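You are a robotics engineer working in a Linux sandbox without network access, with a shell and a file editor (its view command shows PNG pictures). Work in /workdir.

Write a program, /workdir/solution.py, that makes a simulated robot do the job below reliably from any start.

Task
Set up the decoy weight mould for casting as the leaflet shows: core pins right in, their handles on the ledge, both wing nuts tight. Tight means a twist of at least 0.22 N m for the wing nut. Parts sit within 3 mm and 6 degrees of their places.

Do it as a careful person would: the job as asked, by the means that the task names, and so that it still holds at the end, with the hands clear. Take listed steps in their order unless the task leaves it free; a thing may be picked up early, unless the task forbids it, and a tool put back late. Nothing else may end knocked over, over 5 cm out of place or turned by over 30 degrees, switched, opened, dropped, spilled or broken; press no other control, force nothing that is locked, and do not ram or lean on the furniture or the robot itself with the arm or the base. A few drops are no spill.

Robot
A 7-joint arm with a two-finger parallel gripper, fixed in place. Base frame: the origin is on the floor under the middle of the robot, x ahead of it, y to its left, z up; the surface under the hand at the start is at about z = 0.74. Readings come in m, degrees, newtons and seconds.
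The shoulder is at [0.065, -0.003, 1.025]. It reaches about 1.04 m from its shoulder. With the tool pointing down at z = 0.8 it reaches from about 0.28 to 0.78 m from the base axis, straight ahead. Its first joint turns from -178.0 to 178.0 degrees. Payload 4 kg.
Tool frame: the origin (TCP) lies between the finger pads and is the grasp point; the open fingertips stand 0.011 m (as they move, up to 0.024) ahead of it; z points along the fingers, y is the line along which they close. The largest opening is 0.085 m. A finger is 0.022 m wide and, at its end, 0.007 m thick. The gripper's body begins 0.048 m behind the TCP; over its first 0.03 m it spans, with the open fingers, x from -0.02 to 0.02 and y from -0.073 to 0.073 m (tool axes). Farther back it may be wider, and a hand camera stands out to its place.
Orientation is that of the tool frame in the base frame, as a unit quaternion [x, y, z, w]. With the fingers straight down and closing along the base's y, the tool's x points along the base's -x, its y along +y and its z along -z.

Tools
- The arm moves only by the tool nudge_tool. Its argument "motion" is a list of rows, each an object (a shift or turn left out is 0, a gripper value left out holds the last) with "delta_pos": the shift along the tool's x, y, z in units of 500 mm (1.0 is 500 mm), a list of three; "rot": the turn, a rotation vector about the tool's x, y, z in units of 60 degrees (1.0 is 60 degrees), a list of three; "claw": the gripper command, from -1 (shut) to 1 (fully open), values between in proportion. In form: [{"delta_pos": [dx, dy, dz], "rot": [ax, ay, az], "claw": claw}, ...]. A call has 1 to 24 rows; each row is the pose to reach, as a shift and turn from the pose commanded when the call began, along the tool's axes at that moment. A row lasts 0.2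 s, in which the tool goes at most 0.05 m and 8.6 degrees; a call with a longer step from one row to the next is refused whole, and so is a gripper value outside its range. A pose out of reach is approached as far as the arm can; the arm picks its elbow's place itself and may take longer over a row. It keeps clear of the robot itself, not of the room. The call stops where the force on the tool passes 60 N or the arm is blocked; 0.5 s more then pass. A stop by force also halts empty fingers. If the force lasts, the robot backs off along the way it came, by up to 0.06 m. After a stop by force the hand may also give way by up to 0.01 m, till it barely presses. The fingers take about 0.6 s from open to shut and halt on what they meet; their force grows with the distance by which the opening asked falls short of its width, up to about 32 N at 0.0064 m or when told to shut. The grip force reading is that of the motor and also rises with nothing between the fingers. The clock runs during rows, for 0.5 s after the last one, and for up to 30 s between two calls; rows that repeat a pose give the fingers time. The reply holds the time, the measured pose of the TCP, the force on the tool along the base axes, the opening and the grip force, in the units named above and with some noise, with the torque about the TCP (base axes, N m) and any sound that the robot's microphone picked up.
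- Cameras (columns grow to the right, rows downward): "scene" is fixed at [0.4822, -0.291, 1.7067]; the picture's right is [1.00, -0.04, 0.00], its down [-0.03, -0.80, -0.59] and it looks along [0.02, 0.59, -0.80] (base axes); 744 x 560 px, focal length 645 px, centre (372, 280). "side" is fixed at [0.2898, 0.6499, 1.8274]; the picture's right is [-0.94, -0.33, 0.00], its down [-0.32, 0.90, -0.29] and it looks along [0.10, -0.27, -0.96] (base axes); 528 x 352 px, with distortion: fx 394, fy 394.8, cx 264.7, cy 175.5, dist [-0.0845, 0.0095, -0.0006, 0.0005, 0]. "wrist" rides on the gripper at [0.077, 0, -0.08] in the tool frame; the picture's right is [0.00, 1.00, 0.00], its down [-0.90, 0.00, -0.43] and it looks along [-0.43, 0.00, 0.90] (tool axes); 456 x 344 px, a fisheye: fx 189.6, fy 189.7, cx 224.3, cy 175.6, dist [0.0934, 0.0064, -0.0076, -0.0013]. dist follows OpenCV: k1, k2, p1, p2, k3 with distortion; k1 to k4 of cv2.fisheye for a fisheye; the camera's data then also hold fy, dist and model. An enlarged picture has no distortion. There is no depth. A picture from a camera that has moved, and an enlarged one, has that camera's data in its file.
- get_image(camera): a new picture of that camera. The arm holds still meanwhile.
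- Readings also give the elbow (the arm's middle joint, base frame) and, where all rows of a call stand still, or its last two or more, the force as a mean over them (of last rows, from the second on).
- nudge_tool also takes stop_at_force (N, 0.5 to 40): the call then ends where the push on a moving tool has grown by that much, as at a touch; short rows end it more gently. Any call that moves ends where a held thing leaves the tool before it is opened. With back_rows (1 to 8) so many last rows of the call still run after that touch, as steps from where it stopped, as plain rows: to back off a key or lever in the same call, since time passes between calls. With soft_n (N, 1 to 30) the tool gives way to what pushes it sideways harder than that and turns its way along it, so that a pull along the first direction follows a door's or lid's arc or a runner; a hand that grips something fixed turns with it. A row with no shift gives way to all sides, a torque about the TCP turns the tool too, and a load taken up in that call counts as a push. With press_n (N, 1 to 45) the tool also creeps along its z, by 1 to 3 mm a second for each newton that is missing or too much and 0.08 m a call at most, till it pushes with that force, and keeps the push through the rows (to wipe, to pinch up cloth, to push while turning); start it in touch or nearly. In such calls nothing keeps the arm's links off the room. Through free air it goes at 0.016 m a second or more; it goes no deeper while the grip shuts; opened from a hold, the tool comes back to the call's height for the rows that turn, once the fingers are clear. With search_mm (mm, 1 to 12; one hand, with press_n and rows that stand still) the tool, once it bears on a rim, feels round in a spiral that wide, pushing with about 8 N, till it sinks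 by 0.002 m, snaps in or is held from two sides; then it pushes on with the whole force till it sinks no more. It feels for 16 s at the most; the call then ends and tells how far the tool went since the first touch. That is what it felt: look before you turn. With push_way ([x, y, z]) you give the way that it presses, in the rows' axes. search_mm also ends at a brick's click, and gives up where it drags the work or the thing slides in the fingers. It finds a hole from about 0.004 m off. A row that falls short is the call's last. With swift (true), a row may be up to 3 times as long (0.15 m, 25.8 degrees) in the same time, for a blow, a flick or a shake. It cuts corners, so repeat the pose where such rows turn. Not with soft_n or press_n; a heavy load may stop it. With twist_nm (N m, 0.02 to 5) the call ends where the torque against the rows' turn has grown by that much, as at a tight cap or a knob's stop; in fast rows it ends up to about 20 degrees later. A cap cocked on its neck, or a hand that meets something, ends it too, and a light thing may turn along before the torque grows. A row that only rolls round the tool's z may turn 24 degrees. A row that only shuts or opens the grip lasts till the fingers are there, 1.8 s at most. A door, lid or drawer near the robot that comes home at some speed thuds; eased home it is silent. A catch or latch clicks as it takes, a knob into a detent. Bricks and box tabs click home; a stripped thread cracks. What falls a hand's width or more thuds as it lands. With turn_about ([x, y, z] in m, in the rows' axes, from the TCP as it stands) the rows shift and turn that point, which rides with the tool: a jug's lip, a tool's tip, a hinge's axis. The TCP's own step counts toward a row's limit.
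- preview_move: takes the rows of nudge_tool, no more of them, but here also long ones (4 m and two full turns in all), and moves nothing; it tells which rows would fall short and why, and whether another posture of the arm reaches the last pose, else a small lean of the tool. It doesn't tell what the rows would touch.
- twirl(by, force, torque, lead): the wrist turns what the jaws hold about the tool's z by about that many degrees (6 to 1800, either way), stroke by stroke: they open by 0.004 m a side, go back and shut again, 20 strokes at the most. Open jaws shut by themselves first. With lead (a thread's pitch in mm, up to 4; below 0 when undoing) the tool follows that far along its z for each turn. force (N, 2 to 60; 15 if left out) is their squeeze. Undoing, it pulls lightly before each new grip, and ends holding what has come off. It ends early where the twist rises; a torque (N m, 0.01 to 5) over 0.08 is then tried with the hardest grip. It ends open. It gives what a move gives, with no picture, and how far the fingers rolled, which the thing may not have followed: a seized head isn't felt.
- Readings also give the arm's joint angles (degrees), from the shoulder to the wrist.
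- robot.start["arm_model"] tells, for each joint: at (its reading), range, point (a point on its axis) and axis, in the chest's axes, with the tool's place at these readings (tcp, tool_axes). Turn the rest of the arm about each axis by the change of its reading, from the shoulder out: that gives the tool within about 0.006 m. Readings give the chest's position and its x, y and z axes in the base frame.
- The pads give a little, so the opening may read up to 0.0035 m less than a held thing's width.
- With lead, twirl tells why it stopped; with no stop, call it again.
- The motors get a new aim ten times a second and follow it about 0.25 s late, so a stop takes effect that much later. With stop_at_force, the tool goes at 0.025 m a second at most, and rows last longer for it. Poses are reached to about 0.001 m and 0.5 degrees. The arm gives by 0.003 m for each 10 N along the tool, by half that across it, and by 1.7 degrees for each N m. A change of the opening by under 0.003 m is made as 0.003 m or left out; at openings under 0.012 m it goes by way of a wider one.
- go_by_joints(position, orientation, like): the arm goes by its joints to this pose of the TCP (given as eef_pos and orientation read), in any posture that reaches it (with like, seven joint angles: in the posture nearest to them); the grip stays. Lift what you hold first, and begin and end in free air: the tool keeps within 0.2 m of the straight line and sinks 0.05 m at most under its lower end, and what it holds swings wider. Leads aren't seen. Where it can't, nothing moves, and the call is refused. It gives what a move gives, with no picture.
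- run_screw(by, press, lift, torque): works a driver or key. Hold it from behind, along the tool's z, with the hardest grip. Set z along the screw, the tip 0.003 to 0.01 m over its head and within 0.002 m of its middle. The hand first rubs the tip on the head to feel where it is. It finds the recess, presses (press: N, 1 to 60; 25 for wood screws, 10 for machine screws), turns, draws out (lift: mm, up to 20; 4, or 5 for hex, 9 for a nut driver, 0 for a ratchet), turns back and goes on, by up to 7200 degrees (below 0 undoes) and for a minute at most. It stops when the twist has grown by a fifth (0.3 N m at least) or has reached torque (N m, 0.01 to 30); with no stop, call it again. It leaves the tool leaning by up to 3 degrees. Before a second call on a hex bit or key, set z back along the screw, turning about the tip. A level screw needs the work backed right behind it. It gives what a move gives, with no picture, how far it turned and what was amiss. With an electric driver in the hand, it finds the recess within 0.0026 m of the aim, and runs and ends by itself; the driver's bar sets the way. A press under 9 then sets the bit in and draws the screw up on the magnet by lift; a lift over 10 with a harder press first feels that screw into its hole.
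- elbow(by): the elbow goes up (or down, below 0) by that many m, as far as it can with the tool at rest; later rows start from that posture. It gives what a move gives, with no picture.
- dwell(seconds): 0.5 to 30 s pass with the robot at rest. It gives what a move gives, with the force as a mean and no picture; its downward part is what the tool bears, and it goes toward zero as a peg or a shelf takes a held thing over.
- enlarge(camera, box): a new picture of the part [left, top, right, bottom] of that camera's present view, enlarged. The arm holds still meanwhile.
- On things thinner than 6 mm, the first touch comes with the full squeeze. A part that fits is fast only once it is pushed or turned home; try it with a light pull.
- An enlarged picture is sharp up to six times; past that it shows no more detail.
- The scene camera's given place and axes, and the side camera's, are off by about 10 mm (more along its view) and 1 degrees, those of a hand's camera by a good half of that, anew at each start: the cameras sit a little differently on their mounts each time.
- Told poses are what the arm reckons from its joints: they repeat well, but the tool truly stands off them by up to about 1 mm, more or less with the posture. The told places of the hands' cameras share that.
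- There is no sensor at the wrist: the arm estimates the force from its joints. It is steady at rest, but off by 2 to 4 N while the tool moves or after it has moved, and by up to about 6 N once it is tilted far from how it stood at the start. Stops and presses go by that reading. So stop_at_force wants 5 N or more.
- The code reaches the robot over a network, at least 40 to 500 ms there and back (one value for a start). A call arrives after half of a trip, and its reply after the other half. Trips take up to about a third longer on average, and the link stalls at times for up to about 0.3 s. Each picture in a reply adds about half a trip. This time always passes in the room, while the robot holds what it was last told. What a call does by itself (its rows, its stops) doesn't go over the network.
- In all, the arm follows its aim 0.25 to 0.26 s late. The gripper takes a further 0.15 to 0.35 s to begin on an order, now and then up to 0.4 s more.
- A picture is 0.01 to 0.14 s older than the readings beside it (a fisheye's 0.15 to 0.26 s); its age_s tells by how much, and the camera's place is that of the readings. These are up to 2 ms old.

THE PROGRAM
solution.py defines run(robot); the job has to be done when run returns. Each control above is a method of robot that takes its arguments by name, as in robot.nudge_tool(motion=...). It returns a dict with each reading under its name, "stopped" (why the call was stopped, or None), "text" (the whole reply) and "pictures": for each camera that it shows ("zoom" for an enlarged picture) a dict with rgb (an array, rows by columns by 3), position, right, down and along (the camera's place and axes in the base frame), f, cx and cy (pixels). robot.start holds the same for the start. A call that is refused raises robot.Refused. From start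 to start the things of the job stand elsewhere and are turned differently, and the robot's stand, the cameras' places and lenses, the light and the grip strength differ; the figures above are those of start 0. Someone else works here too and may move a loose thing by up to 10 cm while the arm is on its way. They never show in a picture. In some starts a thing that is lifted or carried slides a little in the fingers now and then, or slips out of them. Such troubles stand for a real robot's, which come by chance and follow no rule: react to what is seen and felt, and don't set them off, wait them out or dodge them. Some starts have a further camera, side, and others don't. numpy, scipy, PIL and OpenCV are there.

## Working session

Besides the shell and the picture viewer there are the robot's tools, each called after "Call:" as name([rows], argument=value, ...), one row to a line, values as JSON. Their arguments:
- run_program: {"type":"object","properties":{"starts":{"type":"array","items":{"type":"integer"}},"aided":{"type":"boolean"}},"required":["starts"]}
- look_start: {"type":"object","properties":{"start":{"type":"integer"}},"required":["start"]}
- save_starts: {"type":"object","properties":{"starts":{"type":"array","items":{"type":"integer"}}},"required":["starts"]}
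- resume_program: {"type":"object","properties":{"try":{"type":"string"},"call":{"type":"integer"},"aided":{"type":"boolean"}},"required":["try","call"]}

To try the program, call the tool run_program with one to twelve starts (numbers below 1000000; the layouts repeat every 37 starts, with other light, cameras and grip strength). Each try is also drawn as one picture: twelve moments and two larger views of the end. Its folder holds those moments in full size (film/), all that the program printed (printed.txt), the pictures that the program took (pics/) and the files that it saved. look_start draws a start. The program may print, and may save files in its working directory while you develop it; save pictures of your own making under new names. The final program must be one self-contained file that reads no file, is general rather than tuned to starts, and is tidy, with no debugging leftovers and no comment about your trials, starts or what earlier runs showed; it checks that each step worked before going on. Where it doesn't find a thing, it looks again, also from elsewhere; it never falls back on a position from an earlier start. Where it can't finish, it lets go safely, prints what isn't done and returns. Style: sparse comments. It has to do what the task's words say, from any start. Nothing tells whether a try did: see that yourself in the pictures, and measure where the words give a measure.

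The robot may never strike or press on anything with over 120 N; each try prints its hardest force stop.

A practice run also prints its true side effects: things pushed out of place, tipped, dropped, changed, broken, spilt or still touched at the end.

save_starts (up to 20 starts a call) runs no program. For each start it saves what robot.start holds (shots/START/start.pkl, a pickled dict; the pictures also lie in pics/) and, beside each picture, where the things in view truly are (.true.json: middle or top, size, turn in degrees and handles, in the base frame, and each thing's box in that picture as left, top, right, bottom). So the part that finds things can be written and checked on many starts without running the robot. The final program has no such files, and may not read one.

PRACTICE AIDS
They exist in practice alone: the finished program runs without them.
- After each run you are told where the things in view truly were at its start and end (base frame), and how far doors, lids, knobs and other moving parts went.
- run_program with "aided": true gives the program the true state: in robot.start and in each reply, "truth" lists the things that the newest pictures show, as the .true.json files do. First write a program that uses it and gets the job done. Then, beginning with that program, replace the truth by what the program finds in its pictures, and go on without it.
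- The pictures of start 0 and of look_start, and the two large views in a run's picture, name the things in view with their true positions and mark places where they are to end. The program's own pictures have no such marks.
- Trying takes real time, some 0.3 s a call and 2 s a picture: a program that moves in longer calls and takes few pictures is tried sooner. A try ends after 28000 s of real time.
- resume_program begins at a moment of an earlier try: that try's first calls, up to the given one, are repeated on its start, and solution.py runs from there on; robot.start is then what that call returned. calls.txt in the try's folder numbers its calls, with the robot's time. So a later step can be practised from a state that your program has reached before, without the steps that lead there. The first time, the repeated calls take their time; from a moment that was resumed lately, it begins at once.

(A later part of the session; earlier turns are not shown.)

```bash
cd /workdir; cat src/a_head.py src/b_view.py src/c_things.py
```

```text
"""Sets up the decoy weight mould: guide pins, core pins, top, collars, wing nuts, pouring cups."""
import itertools
from collections import namedtuple

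import cv2
import numpy as np
from scipy.optimize import least_squares
from scipy.spatial.transform import Rotation

EX, EY, EZ = np.eye(3)
PAIR = np.array([-1.0, 1.0])
DEG = np.pi / 180

# Robot, in m. Hand measures are in the tool frame.
SHOULDER = np.array([0.06, 0.0, 1.025])
UPPER_ARM, FOREARM, HAND = 0.4208, 0.3143, 0.3095
REACH, STRAIN = 0.730, 0.742
OPEN = 0.085
CAM_AT = np.array([0.077, 0.0, -0.08])
CAM_AXES = Rotation.from_matrix([[0, -0.9027, -0.4304], [1, 0, 0], [0, -0.4304, 0.9027]]).as_matrix()
BENCH = 0.74

# Mould, from the middle of the lower half's face: x along it, y away from the ledge.
FACE = 0.026
PIN_HOLES = np.array([[-0.070, 0.014, 0], [0.070, -0.014, 0]])
STUDS = np.array([[-0.092, 0, 0], [0.092, 0, 0]])
STUD_TOP = 0.038
CAVITIES = np.array([[x, 0, 0] for x in (-0.048, -0.016, 0.016, 0.048)])
TOP_THICK = 0.022
PITCH, TIGHT = 0.00125, 0.22


class Trouble(Exception):
    pass


def wrap(angle, period=2 * np.pi):
    return (angle + period / 2) % period - period / 2


def unit(v):
    return v / max(np.linalg.norm(v), 1e-12)


def turn(vector):
    return Rotation.from_rotvec(vector).as_matrix()


def rotvec(R):
    return Rotation.from_matrix(R).as_rotvec()


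def heading(angle):
    return np.array([np.cos(angle), np.sin(angle), 0.0])


def bearing(v):
    return np.arctan2(v[1], v[0])


def apart(a, b):
    return np.hypot(a[0] - b[0], a[1] - b[1])


def swing(a, b):
    """The smallest rotation vector that takes direction a to direction b."""
    axis = np.cross(a, b)
    return unit(axis) * np.arctan2(np.linalg.norm(axis), np.dot(a, b))


class Pose:
    def __init__(self, p, R=None):
        self.p = np.array(p, float)
        self.R = np.eye(3) if R is None else R

    def __call__(self, points):
        return np.asarray(points) @ self.R.T + self.p

    def __mul__(self, other):
        return Pose(self(other.p), self.R @ other.R)

    def inv(self):
        return Pose(-self.p @ self.R, self.R.T)

    def local(self, points):
        return (np.asarray(points) - self.p) @ self.R

    def shifted(self, by):
        return Pose(self.p + by, self.R)

    def nudged(self, x):
        return Pose(self.p + x[:3], turn(x[3:6]) @ self.R)


def between(a, b, share):
    return a.nudged(np.r_[b.p - a.p, rotvec(b.R @ a.R.T)] * share)


def flat(p, yaw=0.0):
    return Pose(p, turn(yaw * EZ))


def downward(yaw, lean=(0, 0, 0)):
    """Tool axes with the fingers down and the camera's side towards yaw, then leant."""
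    return turn(np.array(lean, float)) @ turn(yaw * EZ) @ np.diag([1.0, -1.0, -1.0])
class View:
    """An undistorted picture; fix corrects the camera's told pose."""

    def __init__(self, picture, fix=None):
        self.rgb = np.ascontiguousarray(picture['rgb'][..., :3], np.uint8)
        self.f = picture['f']
        self.c = np.array([picture['cx'], picture['cy']]) - 0.5
        self.p0 = np.array(picture['position'], float)
        self.R0 = Rotation.from_matrix(np.array([picture[k] for k in ('right', 'down', 'along')]).T).as_matrix()
        self.tool = Pose(self.p0, self.R0) * Pose(CAM_AT, CAM_AXES).inv()
        self.edges = cv2.GaussianBlur(16 * np.sqrt(self.rgb.astype(np.float32) + 4), (0, 0), 0.8)
        self.correct(np.zeros(6) if fix is None else fix)

    def correct(self, fix):
        self.fix = fix
        self.cam = Pose(self.p0, self.R0) * Pose(fix[:3], turn(fix[3:6]))

    def px(self, points):
        q = self.cam.local(points)
        return q[..., :2] / np.maximum(q[..., 2:], 1e-3) * self.f + self.c

    def ray(self, uv):
        return np.insert((np.asarray(uv) - self.c) / self.f, 2, 1, axis=-1) @ self.cam.R.T

    def hit(self, uv, z):
        d = self.ray(uv)
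        return self.cam.p + d * (z - self.cam.p[2]) / np.minimum(d[..., 2:], -0.05)

    def inside(self, uv, margin=0):
        return ((uv >= margin) & (uv <= np.array(self.rgb.shape[1::-1]) - 1 - margin)).all(-1)

    def sample(self, image, uv):
        uv = np.clip(uv, -9999, 9999).astype(np.float32)
        grid = uv if uv.ndim == 3 else uv[:, None]
        out = cv2.remap(image, grid, None, cv2.INTER_LINEAR, borderMode=cv2.BORDER_REPLICATE)
        return out if uv.ndim == 3 else out[:, 0]

    def covered(self, solids, margin):
        """The pixels that the solids cover, each grown by the margin."""
        mask = np.zeros(self.rgb.shape[:2], np.uint8)
        for solid in solids:
            corners = np.clip(self.px(solid.corners(margin)), -20000, 20000).astype(np.int32)
            cv2.fillConvexPoly(mask, cv2.convexHull(corners), 1)
        return mask > 0

    def seek(self, uv, normal, span):
        """Offset along each normal to the strongest nearby edge, and its strength."""
        t = np.arange(-span - 1, span + 1.01, 0.5)
        profile = self.sample(self.edges, uv[:, None] + t[None, :, None] * normal[:, None])
        slope = np.linalg.norm(profile[:, 2:] - profile[:, :-2], axis=2)
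        t = t[1:-1]
        i = np.argmax((slope * np.exp(-0.5 * (t / span) ** 2))[:, 1:-1], 1) + 1
        a, b, c = (slope[np.arange(len(i)), i + k] for k in (-1, 0, 1))
        offset = t[i] + 0.5 * np.clip(0.5 * (a - c) / np.minimum(a - 2 * b + c, -1e-6), -1, 1)
        return offset, b * (self.inside(uv, 2) & (b >= a) & (b >= c))


class Plan:
    """A view as seen from straight above, true for things at the middle's height."""

    def __init__(self, view, middle, half, step):
        n = int(half / step)
        self.step, self.corner = step, np.array(middle) - [n * step, n * step, 0]
        x, y = np.meshgrid(np.arange(2 * n + 1), np.arange(2 * n + 1))
        self.view, self.uv = view, view.px(self.point(x, y))
        self.seen = view.inside(self.uv)

    def point(self, column, row):
        return self.corner + self.step * np.stack([column, row, 0 * row], -1)

    def of(self, image):
        return self.view.sample(image, self.uv)


# An outline is an array of rows: a point on an edge, then the edge's direction.
def arc(centre, r, n=32, start=0.0, end=2 * np.pi, ry=None):
    a = start + (np.arange(n) + 0.5) / n * (end - start)
    ry = r if ry is None else ry
    return np.c_[centre + np.c_[r * np.cos(a), ry * np.sin(a), 0 * a], -r * np.sin(a), ry * np.cos(a), 0 * a]


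def segment(a, b, n=12):
    a, b = np.array(a, float), np.array(b, float)
    return np.c_[a + np.outer((np.arange(n) + 0.5) / n, b - a), np.tile(b - a, (n, 1))]


def placed(outline, pose):
    return np.c_[pose(outline[:, :3]), outline[:, 3:] @ pose.R.T]


def traced(view, outline):
    uv = view.px(outline[:, :3])
    along = view.px(outline[:, :3] + 1e-3 * outline[:, 3:]) - uv
    along /= np.linalg.norm(along, axis=1, keepdims=True) + 1e-12
    return uv, np.c_[along[:, 1], -along[:, 0]]


def fit_edges(views, outlines, sigma, spans=(8, 6, 4, 3, 2, 2), start=None):
    """Finds x so that outlines(x), one per view, lie on edges. Gives x and the share that does."""
    sigma = np.array(sigma, float)
    x = np.zeros(len(sigma)) if start is None else np.array(start, float)
    free = np.nonzero(sigma)[0]
    for span in spans:
        traces = [traced(v, o) for v, o in zip(views, outlines(x))]
        found = [v.seek(uv, normal, span) for v, (uv, normal) in zip(views, traces)]
        visible = np.concatenate([v.inside(uv, 2) for v, (uv, _) in zip(views, traces)])
        uv, normal = (np.vstack(a) for a in zip(*traces))
        offset, strength = (np.concatenate(a) for a in zip(*found))
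        J = np.zeros((len(uv), len(free)))
        for column, i in enumerate(free):
            moved = np.vstack([v.px(o[:, :3]) for v, o in zip(views, outlines(x + 1e-5 * np.eye(len(x))[i]))])
            J[:, column] = ((moved - uv) * normal).sum(1) * sigma[i] / 1e-5
        trust, rest = np.clip(strength / 4 - 0.75, 0, 1), offset
        for k in range(6):
            w = trust / (1 + (rest / max(0.5, 0.5 * span * 0.7 ** k)) ** 2) ** 2
            step = np.linalg.solve(J.T @ (J * w[:, None]) + np.eye(len(free)),
                                   J.T @ (w * offset) - x[free] / sigma[free])
            rest = offset - J @ step
        x[free] += step * sigma[free]
    outlines(x)
    return x, float((trust * (np.abs(rest) < 1.2)).sum() / max(visible.sum(), 0.3 * len(visible)))


def fit_pose(views, outline, pose, sigma, spans=(8, 6, 4, 3, 2, 2)):
    """outline(eye) gives a thing's edges, in its own frame, as seen from the point eye."""
    shapes = [outline(pose.local(v.cam.p)) for v in views]
    x, share = fit_edges(views, lambda x: [placed(s, pose.nudged(x)) for s in shapes], sigma, spans)
    return pose.nudged(x), share


def slide(view, outline, span):
    """The shift in pixels, up to span each way, that lays an outline best on edges."""
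    uv, normal = traced(view, outline)
    gx, gy = (cv2.Sobel(view.edges, -1, *d, scale=0.125) for d in ((1, 0), (0, 1)))
    votes = np.zeros((2 * span + 1, 2 * span + 1), np.float32)
    for centre, (nx, ny) in zip(uv[view.inside(uv)], normal[view.inside(uv)]):
        a, b = (cv2.getRectSubPix(g[..., 1].copy(), votes.shape, tuple(centre)) for g in (gx, gy))
        votes += np.minimum(np.abs(a * nx + b * ny), 8)
    return np.array(cv2.minMaxLoc(cv2.GaussianBlur(votes, (0, 0), 1.5))[3]) - span


def snap(view, outline, pose, sigma, reach):
    """Like fit_pose, for a thing that may be as far as reach (m) from the pose, at the same height."""
    edges = placed(outline(pose.local(view.cam.p)), pose)
    if not len(edges):
        return pose, 0.0
    middle = edges[:, :3].mean(0)
    shift = slide(view, edges, int(reach * view.f / np.linalg.norm(middle - view.cam.p)) + 2)
    return fit_pose([view], outline, pose.shifted(view.hit(view.px(middle) + shift, middle[2]) - middle), sigma)
class Solid:
    """A box, or with taper a cone's stump about z, whose radius grows by that much for each m of height."""

    def __init__(self, pose, half, taper=None):
        self.pose, self.half, self.taper = pose, np.array(half), taper

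    def at(self, pose):
        return Solid(pose * self.pose, self.half, self.taper)

    def distance(self, points):
        q = self.pose.local(points)
        d = np.abs(q) - self.half
        if self.taper is not None:
            d[..., 0] = np.hypot(q[..., 0], q[..., 1]) - self.half[0] - self.taper * q[..., 2].clip(*self.half[2] * PAIR)
            d[..., 1] = -1
        return np.linalg.norm(np.maximum(d, 0), axis=-1) + np.minimum(d.max(-1), 0)

    def balls(self):
        """Spheres (x, y, z, radius) that fill it."""
        r = max(self.half.min(), 0.0025)
        steps = [np.linspace(r - h, h - r, int(2 * (h - r) / r + 1.9)) if h > r else [0] for h in self.half]
        centres = self.pose(list(itertools.product(*steps)))
        return np.c_[centres, np.full(len(centres), 1.15 * r)]

    def corners(self, margin):
        x, y, z = self.half + margin
        if self.taper is None:
            return self.pose(list(itertools.product(x * PAIR, y * PAIR, z * PAIR)))
        return self.pose(circles(*[(x + self.taper * h, h) for h in z * PAIR], n=12)[:, :3])

    def flanks(self, eye, n=8):
        """The two straight edges that a round solid shows to the eye."""
        e = self.pose.local(eye)
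        cosine = (self.half[0] + self.taper * e[2]) / max(np.hypot(*e[:2]), 1e-6)
        if abs(cosine) > 0.9:
            return np.zeros((0, 6))
        ends = [[(self.half[0] + self.taper * z) * heading(bearing(e) + a) + z * EZ for z in self.half[2] * PAIR]
                for a in np.arccos(cosine) * PAIR]
        return placed(np.vstack([segment(a, b, n) for a, b in ends]), self.pose)


def box(x, y, z0, z1, at=(0, 0)):
    return Solid(Pose([*at, (z0 + z1) / 2]), [x, y, (z1 - z0) / 2])


def cone(r0, r1, z0, z1, at=(0, 0)):
    return Solid(Pose([*at, (z0 + z1) / 2]), [(r0 + r1) / 2, (r0 + r1) / 2, (z1 - z0) / 2], (r1 - r0) / (z1 - z0))


def circles(*sizes, n=24):
    return np.vstack([arc(z * EZ, r, n) for r, z in sizes])


def polyline(corners, step):
    return np.vstack([segment(a, b, int(np.linalg.norm(np.subtract(b, a)) / step) + 1)
                      for a, b in zip(corners, corners[1:])])


def frame(x, y, z, step):
    return polyline([[x, y, z], [-x, y, z], [-x, -y, z], [x, -y, z], [x, y, z]], step)


def unhidden(edges, eye, solids):
    """The edges that no solid hides from the eye."""
    way = eye - edges[:, :3]
    way /= np.linalg.norm(way, axis=1, keepdims=True)
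    rays = edges[:, None, :3] + way[:, None] * np.geomspace(0.001, 0.07, 22)[:, None]
    free = np.ones(len(edges), bool)
    for solid in solids:
        free[free] = solid.distance(rays[free]).min(1) > -0.0002
    return edges[free]


def lying(height, tilt=90, axis=EY):
    return Pose(height * EZ, turn(tilt * DEG * axis))


# A way that a thing can lie: its pose over the bench, the turn in degrees after which it looks alike, and the
# marks that it shows, as (colour, points).
Rest = namedtuple('Rest', 'pose period marks')
# Where the fingers take a thing, its width there, and how far the fingertips pass that point.
Hold = namedtuple('Hold', 'point width past')


class Thing:
    """A thing on the bench. Its origin lies under its middle as it stands upright.

    places: where its kind goes on the mould, turned by any multiple of spin. entry: how far above its place it
    first meets the mould. sure: the share of its outline that must lie on edges for it to count as seen.
    """
    name, colour, count, solids, rests, rims = '', 'steel', 0, [], [], np.zeros((0, 6))
    round, axis, size, height, roll, most_lean = True, 0, 0.0, 0.0, 0.0, np.pi

    def __init__(self, pose, rest=0, score=0.0):
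        self.pose, self.rest, self.score = pose, rest, score
        self.done = False

    def shape(self):
        return [solid.at(self.pose) for solid in self.solids]

    def middle(self):
        return self.pose(self.height / 2 * EZ)

    def outline(self, eye):
        flanks = [solid.flanks(eye) for solid in self.solids if solid.taper is not None]
        return unhidden(np.vstack([self.rims] + flanks), eye, self.solids)

    def caught(self, width):
        return -0.0045 < width - self.hold.width < 0.002


class Pin(Thing):
    name, count, size, height, sure = 'guide pin', 2, 0.005, 0.032, 0.32
    area = 0.0003
    solids = [cone(0.0049, 0.0049, 0.0012, 0.0308)]
    rims = circles((0.0037, 0.032), (0.0049, 0.0308), (0.0049, 0.0012), (0.0037, 0))
    hold = Hold(0.025 * EZ, 0.0098, 0.006)
    places, spin, entry = PIN_HOLES - 0.016 * EZ, 15, 0.016
    rests = [Rest(lying(0, 0), 0, [('grey', circles((0.0022, 0.032), n=6)), ('-grey', circles((0.008, 0.032), n=12))]),
             Rest(lying(0.0049), 180, [('grey', segment([-0.0049, 0, 0.003], [-0.0049, 0, 0.029], 10)),
                                       ('-grey', np.vstack([segment([0, 0, z], [0, 0, z + 0.006], 3) for z in (-0.01, 0.036)])),
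                                       ('-grey', np.vstack([segment([0, y, 0], [0, y, 0.032], 5) for y in 0.009 * PAIR]))])]


class Core(Thing):
    name, colour, count, size, height, sure, round, axis = 'core pin', 'red', 4, 0.02, 0.016, 0.45, False, 1
    area = 0.00055
    solids = [box(0.008, 0.018, 0.002, 0.014), box(0.006, 0.016, 0, 0.016),
              cone(0.0025, 0.0025, 0.018, 0.073).at(lying(0.008, -90, EX))]
    rims = np.vstack([frame(0.006, 0.016, 0.016, 0.003), frame(0.008, 0.018, 0.014, 0.003), frame(0.008, 0.018, 0.002, 0.003)])
    hold = Hold(0.008 * EZ, 0.016, 0.005)
    places, spin, entry = CAVITIES + [0, -0.0447, -0.008], 360, 0.008
    rests = [Rest(lying(0, 0), 360, [('red', frame(0.005, 0.015, 0.015, 0.005)), ('-red', frame(0.013, 0.023, 0.01, 0.008)),
                                     ('steel', segment([0, 0.024, 0.009], [0, 0.068, 0.009]))])]


class Top(Thing):
    name, count, size, height, sure, round = 'mould top', 1, 0.06, TOP_THICK, 0.45, False
    area = 0.01
    solids = [box(0.105, 0.026, 0, TOP_THICK)]
    rims = np.vstack([frame(0.1046, 0.0257, TOP_THICK, 0.006)]
                     + [arc(hole + TOP_THICK * EZ, r, 20) for holes, r in
                        ((PIN_HOLES, 0.0053), (STUDS, 0.0047), (CAVITIES, 0.0062)) for hole in holes])
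    hold = Hold(0.017 * EZ, 0.052, 0.006)
    places, spin, entry, most_lean = np.zeros((1, 3)), 180, STUD_TOP, 25 * DEG
    rests = [Rest(lying(0, 0), 180, [('grey', frame(0.101, 0.022, TOP_THICK, 0.015)),
                                     ('-grey', frame(0.11, 0.031, TOP_THICK, 0.015))])]


class Collar(Thing):
    name, colour, count, size, height, sure = 'brass collar', 'brass', 2, 0.011, 0.008, 0.32
    area = 0.00035
    solids = [cone(0.011, 0.011, 0.0004, 0.0076)]
    rims = circles((0.0052, 0.008), (0.0108, 0.0078), (0.011, 0.0004), n=32)
    hold = Hold(0.004 * EZ, 0.022, 0.003)
    places, spin, entry = STUDS + TOP_THICK * EZ, 15, STUD_TOP - TOP_THICK
    rests = [Rest(lying(0, 0), 0, [('brass', circles((0.0082, 0.008), n=12)), ('-brass', circles((0.016, 0.005), n=12))])]


class Nut(Thing):
    name, count, size, height, sure, round = 'wing nut', 2, 0.018, 0.02, 0.36, False
    area = 0.00035
    solids = [cone(0.0085, 0.007, 0, 0.012), box(0.0155, 0.002, 0.006, 0.0115)] + [
        box(0.003, 0.001, 0.013, 0.019, (x, 0)) for x in 0.0165 * PAIR]
    wing = [(0.008, 0.0037), (0.0155, 0.0065), (0.0196, 0.014), (0.0183, 0.0193), (0.014, 0.02), (0.0075, 0.0123)]
    rims = circles((0.007, 0.012), (0.00425, 0.012), (0.0085, 0))
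    hub, tips = Hold(0.006 * EZ, 0.016, 0.0045), Hold(0.014 * EZ, 0.039, 0.005)
    places, spin, entry, roll, most_lean = STUDS + 0.03 * EZ, 15, STUD_TOP - 0.03, 80 * DEG, 9 * DEG
    rests = [Rest(lying(0, 0), 180, [('steel', circles((0.0056, 0.012), n=10)), ('-steel', circles((0.0015, 0.012), n=3)),
                                     ('-steel', np.vstack([arc(0.012 * EZ, 0.012, 4, a, a + 2) for a in (0.57, 3.71)])),
                                     ('steel', np.array([[x, 0, 0.0197] for x in (-0.017, -0.015, 0.015, 0.017)]))]),
             Rest(lying(0.0084, 97, EX), 360, [('steel', np.array([[x, 0.007, z] for x in (-0.002, 0.002) for z in (0.002, 0.006, 0.01)])),
                                               ('steel', np.array([[s * x, 0.002, z] for s in PAIR for x, z in
                                                                   ((0.011, 0.009), (0.015, 0.012), (0.016, 0.017))])),
                                               ('-steel', np.array([[x, 0, 0.018] for x in (-0.005, 0, 0.005)])),
                                               ('-steel', np.array([[x, 0, 0.0] for x in (-0.018, -0.013, 0.013, 0.018)]))])]

    @property
    def hold(self):
        return self.tips if self.rest else self.hub

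    def outline(self, eye):
        wings = [polyline([[s * r, y, z] for r, z in self.wing[first:]], 0.002) for s in PAIR
                 for y, first in ((np.sign(eye[1]) * 0.0019, 0), (-np.sign(eye[1]) * 0.0017, 2))]
        return np.vstack([Thing.outline(self, eye), unhidden(np.vstack(wings), eye, self.solids[:1])])


class Cup(Thing):
    name, colour, count, size, height, sure = 'pouring cup', 'copper', 4, 0.013, 0.03, 0.38
    area = 0.0006
    solids = [cone(0.0058, 0.0058, 0, 0.008), cone(0.011, 0.0131, 0.008, 0.03)]
    rims = circles((0.0131, 0.03), (0.0111, 0.03), (0.011, 0.008), (0.0058, 0), n=32)
    hold = Hold(0.024 * EZ, 0.0255, 0.007)
    places, spin, entry = CAVITIES + 0.0135 * EZ, 15, 0.0085
    rests = [Rest(lying(0, 0), 0, [('copper', circles((0.005, 0.03), (0.0105, 0.03), n=12)),
                                   ('-copper', circles((0.017, 0.027), n=16))]),
             Rest(lying(0.0103, 84.5), 360, [('copper', np.array([[0, y, z] for y in (-0.008, 0, 0.008) for z in (0.011, 0.019, 0.027)])),
                                             ('copper', segment([0, -0.005, 0.002], [0, 0.005, 0.002], 3)),
                                             ('-copper', np.array([[0, y, z] for y in 0.012 * PAIR for z in (0, 0.002)])),
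                                             ('-copper', np.vstack([segment([0, y, 0.01], [0, y, 0.03], 3) for y in 0.017 * PAIR]))])]


class Block(Thing):
    name, count, size, height, sure, round = 'pin block', 1, 0.06, 0.013, 0.3, False
    solids = [box(0.1, 0.0425, 0, 0.013)]
    rims = frame(0.1, 0.0425, 0.013, 0.006)
    rests = [Rest(lying(0, 0), 180, [('pale', frame(0.096, 0.038, 0.013, 0.015)), ('-pale', frame(0.105, 0.047, 0.013, 0.015))])]


class Stray(Thing):
    """A thing that lies awry, known only by the patch that it covers; the fingers close across yaw."""
    round = False

    def __init__(self, kind, patch, yaw):
        middle = flat(patch.mean(0), yaw)
        x, y, _ = middle.local(patch).T
        low, high = np.percentile(y[np.abs(x) < 0.012], (1, 99))
        super().__init__(middle * Pose([0, (low + high) / 2, -0.008]))
        length = 0.075 if kind is Core else np.abs(x).max()
        self.kind, self.name, self.hold = kind, kind.name, Hold(0.008 * EZ, high - low, 0.007)
        self.solids = [box(length, max(np.abs(y).max(), 0.01), -0.3 * length, 0.02)]

    def caught(self, width):
        return width > 0.003


class Base(Thing):
    """The mould's lower half; its origin is the middle of its face."""
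    solids = [box(0.13, 0.0565, -FACE, -0.018, (0, -0.0155)), box(0.105, 0.026, -0.018, 0),
              box(0.066, 0.0195, -0.018, -0.008, (0, -0.0465))] + [cone(0.004, 0.004, 0, STUD_TOP, s[:2]) for s in STUDS]
    rims = np.vstack([arc(hole, 0.0051, 24) for hole in PIN_HOLES] + [arc(s + STUD_TOP * EZ, 0.003, 16) for s in STUDS]
                     + [arc([x, y, -0.0165], 0.00435, 12) for x in 0.119 * PAIR for y in (-0.061, 0.033)]
                     + [arc(c, r, 8, -1.1, 1.1, 0.017) for c in CAVITIES for r in 0.011 * PAIR])

    def outline(self, eye):
        edges = [self.rims]
        for s in PAIR:
            if s * eye[0] < 0.09:
                edges += [segment([s * 0.1046, -0.023, 0], [s * 0.1046, 0.023, 0], 10),
                          segment([s * 0.13, -0.068, -0.0194], [s * 0.13, 0.037, -0.0194], 10)]
            if s * eye[1] < 0.015:
                edges += [segment([-0.1, s * 0.0257, 0], [0.1, s * 0.0257, 0], 30)]
        return np.vstack(edges)


class Leaflet(Thing):
    """Its origin is the middle of its foot."""
    half, slant = 0.21, 0.297 * np.array([0, np.sin(30 * DEG), np.cos(30 * DEG)])
    solids = [Solid(Pose(slant / 2, turn(-30 * DEG * EX)) * Pose([0, 0.03, 0]), [0.215, 0.034, 0.152]),
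              box(0.215, 0.11, -0.005, 0.005, (0, 0.11))]


KINDS = Top, Block, Core, Cup, Collar, Nut, Pin
```

```bash
cd /workdir; cat src/d_spot.py src/e_arm.py
```

```text
def tones(view):
    """Log brightness and two log colour ratios of a view."""
    r, g, b = cv2.split(np.log(cv2.GaussianBlur(view.rgb.astype(np.float32), (0, 0), 0.7) + 8))
    return cv2.merge([(r + g) / 2, r - g, g - b])


def rectangle(size, step, yaw, x0, x1, y0, y1):
    x, y = np.meshgrid(*[(np.arange(size) - size // 2) * step] * 2)
    u, v = x * np.cos(yaw) + y * np.sin(yaw), y * np.cos(yaw) - x * np.sin(yaw)
    inner = np.minimum(np.minimum(u - x0, x1 - u), np.minimum(v - y0, y1 - v))
    return np.clip(inner / step + 0.5, 0, 1).astype(np.float32)


def spot_base(view, middle, half, step, yaws):
    """Best match of a bright bar on a dark plate on wood: score and the mould's pose."""
    plan = Plan(view, middle, half, step)
    tone = plan.of(tones(view))
    light, warm = tone[..., 0], tone[..., 1] + tone[..., 2]
    size, best = 2 * int(0.17 / step) + 1, (-np.inf, None)
    for yaw in yaws:
        bar = rectangle(size, step, yaw, -0.105, 0.105, -0.026, 0.026)
        plate = rectangle(size, step, yaw, -0.13, 0.13, -0.072, 0.041)
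        around = rectangle(size, step, yaw, -0.145, 0.145, -0.087, 0.056)
        bar, plate, around = (m / m.sum() for m in (bar, plate - bar, around - plate))

        def mean(image, mask):
            return cv2.filter2D(image, -1, mask)

        score = np.minimum(mean(light, bar - plate), mean(light, around - plate) + 0.2)
        score = np.minimum(score, np.minimum(mean(warm, around - plate), mean(warm, around - bar))) + 0.3 * score
        score[mean(plan.seen.astype(np.float32), plate) < 0.8] = -9
        _, top, _, (column, row) = cv2.minMaxLoc(score)
        if top > best[0]:
            best = top, flat(plan.point(column, row), yaw)
    return best


def pads_outline(width):
    tip, edges = fingertip(width), []
    for s in (-1, 1):
        y0, y1, z0, z1 = s * (width / 2 + 0.0015), s * (width / 2 + 0.00657), tip - 0.03755, tip - 0.0035
        edges += [segment([0.011, y, z0 + 0.001], [0.011, y, z1 - 0.001], 16) for y in (y0, y1)]
        edges += [segment([0.011, y0, z], [0.011, y1, z], 8)[1:-1] for z in (z0, z1)]
    return np.vstack(edges)


def spot_leaflet(view, mould):
    """The pose of the middle of the leaflet's foot, from its white margin."""
    tone = tones(view)
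    white = cv2.GaussianBlur(np.clip(tone[..., 0] - tone[..., 1] - np.abs(tone[..., 2]), 4, 6), (0, 0), 1)

    def rim(inset):
        low, high = inset / 0.297 * Leaflet.slant, 0.7 * Leaflet.slant
        x = (Leaflet.half - inset) * EX
        return np.vstack([segment(low - x, low + x, 16), segment(low - x, high - x, 7), segment(low + x, high + x, 7)])

    x, y = np.meshgrid(np.arange(-0.3, 0.3, 0.008), np.arange(0.06, 0.42, 0.006))
    feet = mould(np.c_[x.ravel(), y.ravel(), np.full(x.size, -FACE)])
    best = -np.inf, None
    for yaw in bearing(mould.R[:, 0]) + np.arange(-45, 46, 2) * DEG:
        inner, outer = (view.sample(white, view.px(feet[:, None] + flat([0, 0, 0], yaw)(rim(d)[:, :3])))
                        for d in (0.008, -0.008))
        score = np.minimum(inner - outer, 0.8).mean(1)
        if score.max() > best[0]:
            best = score.max(), flat(feet[score.argmax()], yaw)
    pose, _ = fit_pose([view], lambda eye: rim(0), best[1], [0.01, 0.01, 0, 0, 0, 0.03], (5, 4, 3, 2))
    return best[0], pose


def colours(view, grey):
    """How much each pixel has of each colour, from 0 to 1. grey is the tone of bare metal."""
    light, red, yellow = cv2.split(tones(view) - grey)
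    wood = (np.abs(red - 0.27) < 0.08) & (np.abs(yellow - 0.44) < 0.1)
    light -= np.percentile(light[wood], 40) if wood.sum() > 100 else np.median(light)

    def over(value, limit, width):
        return np.clip((value - limit) / width + 0.5, 0, 1)

    tint = np.abs(red) + np.abs(yellow)
    maps = {'grey': over(-tint, -0.22, 0.2) * over(light, -1.3, 0.3),
            'steel': over(-tint, -0.42, 0.25) * over(light, -0.7, 0.3),
            'red': over(red, 0.62, 0.2) * over(0.55 * red - yellow, 0, 0.2),
            'copper': over(red, 0.43, 0.12) * over(yellow - 0.5 * red, 0, 0.2),
            'brass': over(yellow + 0.6 * np.clip(light, -1, 0.5) - red, 0.45, 0.14) * over(-red, -0.4, 0.1),
            'pale': over(0.3 * light - red, -0.18, 0.08) * over(yellow, 0.22, 0.1) * over(-yellow, -0.55, 0.1),
            'wood': over(-np.abs(red - 0.26), -0.14, 0.05) * over(-np.abs(yellow - 0.5), -0.22, 0.05) * over(light, -0.9, 0.2)}
    return {**maps, **{'-' + name: 1 - image for name, image in maps.items()}}


def changed(view, before, level):
    """The pixels that differ from an earlier view, taken from about the same place, of things near that level."""
    pixels = np.moveaxis(np.indices(view.rgb.shape[:2])[::-1], 0, -1)
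    now, then = tones(view)[..., 0], before.sample(tones(before)[..., 0], before.px(view.hit(pixels, level)))
    then += np.median(now - then)
    around = np.ones((3, 3), np.uint8)
    return (now > cv2.dilate(then, around) + 0.18) | (now < cv2.erode(then, around) - 0.18)


def marked(view, maps, marks, pose, shifts, least=0.45):
    """The shifts of the pose at which the marks have their colours, and how well they do."""
    worst, total = np.ones(len(shifts)), np.zeros(len(shifts))
    for colour, points in marks:
        if not len(shifts):
            break
        uv = view.px(shifts[:, None] + pose(points[:, :3]))
        seen = view.inside(uv)
        share = (view.sample(maps[colour], uv) * seen).sum(1) / np.maximum(seen.sum(1), 0.6 * len(points))
        good = share >= least
        shifts, worst, total = shifts[good], np.minimum(worst, share)[good], (total + share)[good]
    return shifts, (worst + total / len(marks)) / 2


def spot(view, maps, kind, index, level, middle, half):
    """Things of a kind that, by their colours, lie in that way and at that level."""
    rest, period, marks = kind.rests[index]
    x, y = np.meshgrid(*[np.arange(-half, half, 0.003 if kind.size > 0.05 else 0.0012)] * 2)
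    grid = np.c_[x.ravel() + middle[0], y.ravel() + middle[1], np.full(x.size, level)]
    colour, points = marks[0]
    centre = rest(points[:, :3].mean(0))
    blur = int(np.clip(1.4 * kind.size * view.f / np.linalg.norm(view.cam.p - middle), 6, 40))
    near = cv2.blur(maps[colour], (blur, blur))
    uv = view.px(grid + centre[2] * EZ)
    seen = view.inside(uv, 4)
    column, row = uv[seen].astype(int).T
    places = grid[seen][near[row, column] > 0.15]
    found = []
    for yaw in np.arange(0, max(period, 1), 3 if kind in (Top, Block, Core) else 12) * DEG:
        pose = flat([0, 0, 0], yaw) * rest.shifted(-centre * [1, 1, 0])
        shifts, scores = marked(view, maps, marks, pose, places[::len(places) // 6000 + 1])
        found += [(score, *shift, yaw) for shift, score in zip(shifts, scores)]
    found, things = np.array(found).reshape(-1, 5), []
    while len(found) and len(things) < 10:
        best = found[found[:, 0].argmax()]
        close = np.hypot(*(found[:, 1:3] - best[1:3]).T) < max(1.3 * kind.size, 0.017)
        ties = found[close & (found[:, 0] > best[0] - 0.02)]
        turns = wrap(ties[:, 4] - best[4], max(period, 1) * DEG)
        pose = flat(ties[:, 1:4].mean(0), best[4] + turns[np.abs(turns) < 0.5].mean())
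        things.append(kind(pose * rest.shifted(-centre * [1, 1, 0]), index, best[0]))
        found = found[~close]
    return things


def hidden(point, eye, solids, margin):
    ray = point + np.linspace(0, 1, 80)[:, None] * (eye - point)
    return any(solid.distance(ray).min() < margin for solid in solids)


def rate(thing, view, maps):
    """Lays the thing on the view's edges and scores it by edges and colours."""
    turning = 0.06 if thing.rests[thing.rest].period else 0
    thing.pose, share = snap(view, thing.outline, thing.pose, [0.002, 0.002, 0, 0, 0, turning], 0.003)
    _, score = marked(view, maps, thing.rests[thing.rest].marks, thing.pose, np.zeros((1, 3)), 0)
    thing.score, thing.share = score[0] + share, share
    thing.parts = score[0], share  #DBG
def fingertip(width):
    """How far the fingertips stand ahead of the TCP at this opening."""
    return np.sqrt(0.05715 ** 2 - (width / 2 - 0.0052) ** 2) - 0.0331


def wrist_of(pose):
    return pose.p - HAND * pose.R[:, 2]


def attitude(pose):
    """The tool's lean, and its roll from having the camera face away from the robot."""
    lean = swing(-EZ, pose.R[:, 2])
    return lean, wrap(bearing(turn(-lean) @ pose.R[:, 0]) - bearing(wrist_of(pose) - SHOULDER))


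def reachable(pose, reach=REACH):
    out = wrist_of(pose) - SHOULDER
    d = np.linalg.norm(out)
    if not 0.255 < d < reach or np.hypot(*out[:2]) < 0.17:
        return False
    droop = np.arccos((d * d + FOREARM ** 2 - UPPER_ARM ** 2) / (2 * d * FOREARM))
    forearm = turn(droop * unit(np.cross(EZ, out))) @ out / d
    return forearm @ pose.R[:, 2] > np.cos(112 * DEG)


def strain(pose):
    """The mean arm of the loads on the shoulder while the hand bears the mould top."""
    return 0.545 * apart(wrist_of(pose), SHOULDER) + 0.455 * apart(pose.p, SHOULDER)


class Arm:
    """Motion and pictures. Poses are in the frame in which the hand camera's place is told."""

    def __init__(self, robot):
        self.robot = robot
        self.lens = robot.start['pictures']['wrist']
        self.fix = np.zeros(6)
        self.bias, self.offsets = np.zeros(3), []
        self.read(robot.start)
        self.claw = 1.0 if self.width > 0.08 else -1.0
        self.note(View(self.lens))
        self.aim = self.pose

    def read(self, reply):
        self.reply = reply
        self.pose = Pose(np.array(reply['eef_pos']) - self.bias, Rotation.from_quat(reply['orientation']).as_matrix())
        self.width = reply['gripper_width']
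        self.force = np.array(reply.get('mean force', reply['wrist_force']))
        self.twist = reply['ft_torque'][2]
        self.stopped = reply['stopped']
        _STATE['t'] = reply['t']  #DBG
        return reply

    def note(self, view):
        self.offsets.append(np.array(self.reply['eef_pos']) - view.tool.p)
        self.bias = np.median(self.offsets, 0)
        self.pose = view.tool

    def call(self, name, **arguments):
        _tick()  #DBG
        self.last = getattr(self.robot, name)(**arguments); return self.last  #DBG
        return getattr(self.robot, name)(**arguments)

    def rows(self, poses, loaded=False, **options):
        """Runs through the poses; False if it was stopped. loaded: a touch may hold the arm off its last aim."""
        origin = self.aim if loaded else self.pose
        for first in range(0, len(poses), 24):
            steps = [origin.inv() * pose for pose in poses[first:first + 24]]
            motion = [{'delta_pos': (s.p / 0.5).tolist(), 'rot': (rotvec(s.R) / (60 * DEG)).tolist(),
                       'claw': self.claw} for s in steps]
            self.read(self.call('nudge_tool', motion=motion, **options))
            self.aim = origin = poses[first + len(steps) - 1]
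            dbg('rows', len(steps), options or '', 'to', origin.p, 'err', np.round((self.pose.p - origin.p) * 1e3, 1), np.round(rotvec(self.pose.R @ origin.R.T) / DEG, 1), 'F', self.force, 'T', np.array(self.reply['ft_torque']), 'w', self.width, 'q', np.round(self.reply['joint angles']).astype(int)[[2, 3, 5, 6]], (self.stopped or '').split(';')[0], [l for l in self.reply['text'].split('\n') if not l.startswith(('t:', 'eef', 'orient', 'wrist_f', 'ft_', 'grip', 'joint', 'elbow', 'chest', 'mean', 'stop'))] or '')  #DBG
            if self.stopped or 'press_n' in options:
                on_line = "row's line" in (self.stopped or '')
                self.aim = Pose([*origin.p[:2], self.pose.p[2]], self.pose.R) if on_line else self.pose
            if self.stopped:
                return False
        return True

    def line(self, goal, step=0.04, rest=0, **options):
        start = self.pose
        n = int(max(np.linalg.norm(goal.p - start.p) / step, np.linalg.norm(rotvec(goal.R @ start.R.T)) / (8 * DEG))) + 1
        return self.rows([between(start, goal, (i + 1) / n) for i in range(n)] + [goal] * rest, **options)

    def set_claw(self, width):
        self.claw = float(np.clip(2 * width / OPEN - 1, -1, 1))

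    def grip(self, width):
        self.set_claw(width)
        self.rows([self.aim] * 3, loaded=True)

    def rise(self, by, step=0.01, **options):
        return self.line(self.pose.shifted(by * EZ), step, **options)

    def is_at(self, pose):
        return np.linalg.norm(self.pose.p - pose.p) < 0.006 and np.linalg.norm(rotvec(self.pose.R @ pose.R.T)) < 3 * DEG

    def plain_posture(self):
        """Draws back into free air and takes the elbow-up posture, with the camera facing away from the robot."""
        out = bearing(self.pose.p - SHOULDER)
        goal = Pose(SHOULDER * [1, 1, 0] + 0.42 * heading(out) + (BENCH + 0.3) * EZ, downward(out))
        if self.pose.p[2] < BENCH + 0.2:
            self.line(within_reach(self.pose.shifted(0.08 * EZ)), 0.03)
            self.line(Pose(goal.p, self.pose.R))
        self.read(self.call('go_by_joints', position=goal.p.tolist(), like=[out / DEG, 15, 0, 85, 0, 80, 0],
                            orientation=Rotation.from_matrix(goal.R).as_quat().tolist()))
        self.aim = self.pose
        dbg('plain posture', np.array(self.reply['joint angles']))  #DBG

    def mend_posture(self):
        """Brings back an elbow that has swung aside, or a wrist that has flipped over."""
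        if abs(self.reply['joint angles'][2]) > 25:
            self.read(self.call('elbow', by=0.3))
            dbg('elbow', np.array(self.reply['joint angles']))  #DBG
        if abs(self.reply['joint angles'][2]) > 60 or self.reply['joint angles'][5] < 0:
            self.plain_posture()

    def picture(self, camera, box):
        box = [int(round(float(b))) for b in box]
        return self.call('enlarge', camera=camera, box=box)['pictures']['zoom']

    def look(self, point, half):
        """An enlarged hand-camera view of about half (m) to each side of the point."""
        q = (self.pose * Pose(CAM_AT, CAM_AXES) * Pose(self.fix[:3], turn(self.fix[3:]))).local(point)
        angle = np.arctan2(np.hypot(*q[:2]), q[2])
        radius = angle * (1 + sum(k * angle ** (2 * i + 2) for i, k in enumerate(self.lens['dist'])))
        centre = np.array([self.lens['cx'], self.lens['cy']]) + self.lens['f'] * radius * unit(q[:2])
        size = np.array(self.lens['rgb'].shape[1::-1])
        side = np.clip(self.lens['f'] * np.arctan2(half, np.linalg.norm(q)), 34, 150)
        centre = np.clip(centre, side, size - side)
        view = View(self.picture('wrist', np.r_[centre - side, centre + side]), self.fix)
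        self.note(view)
        dbg_view(view, point=np.array(point), half=half, width=self.width)  #DBG
        return view
```

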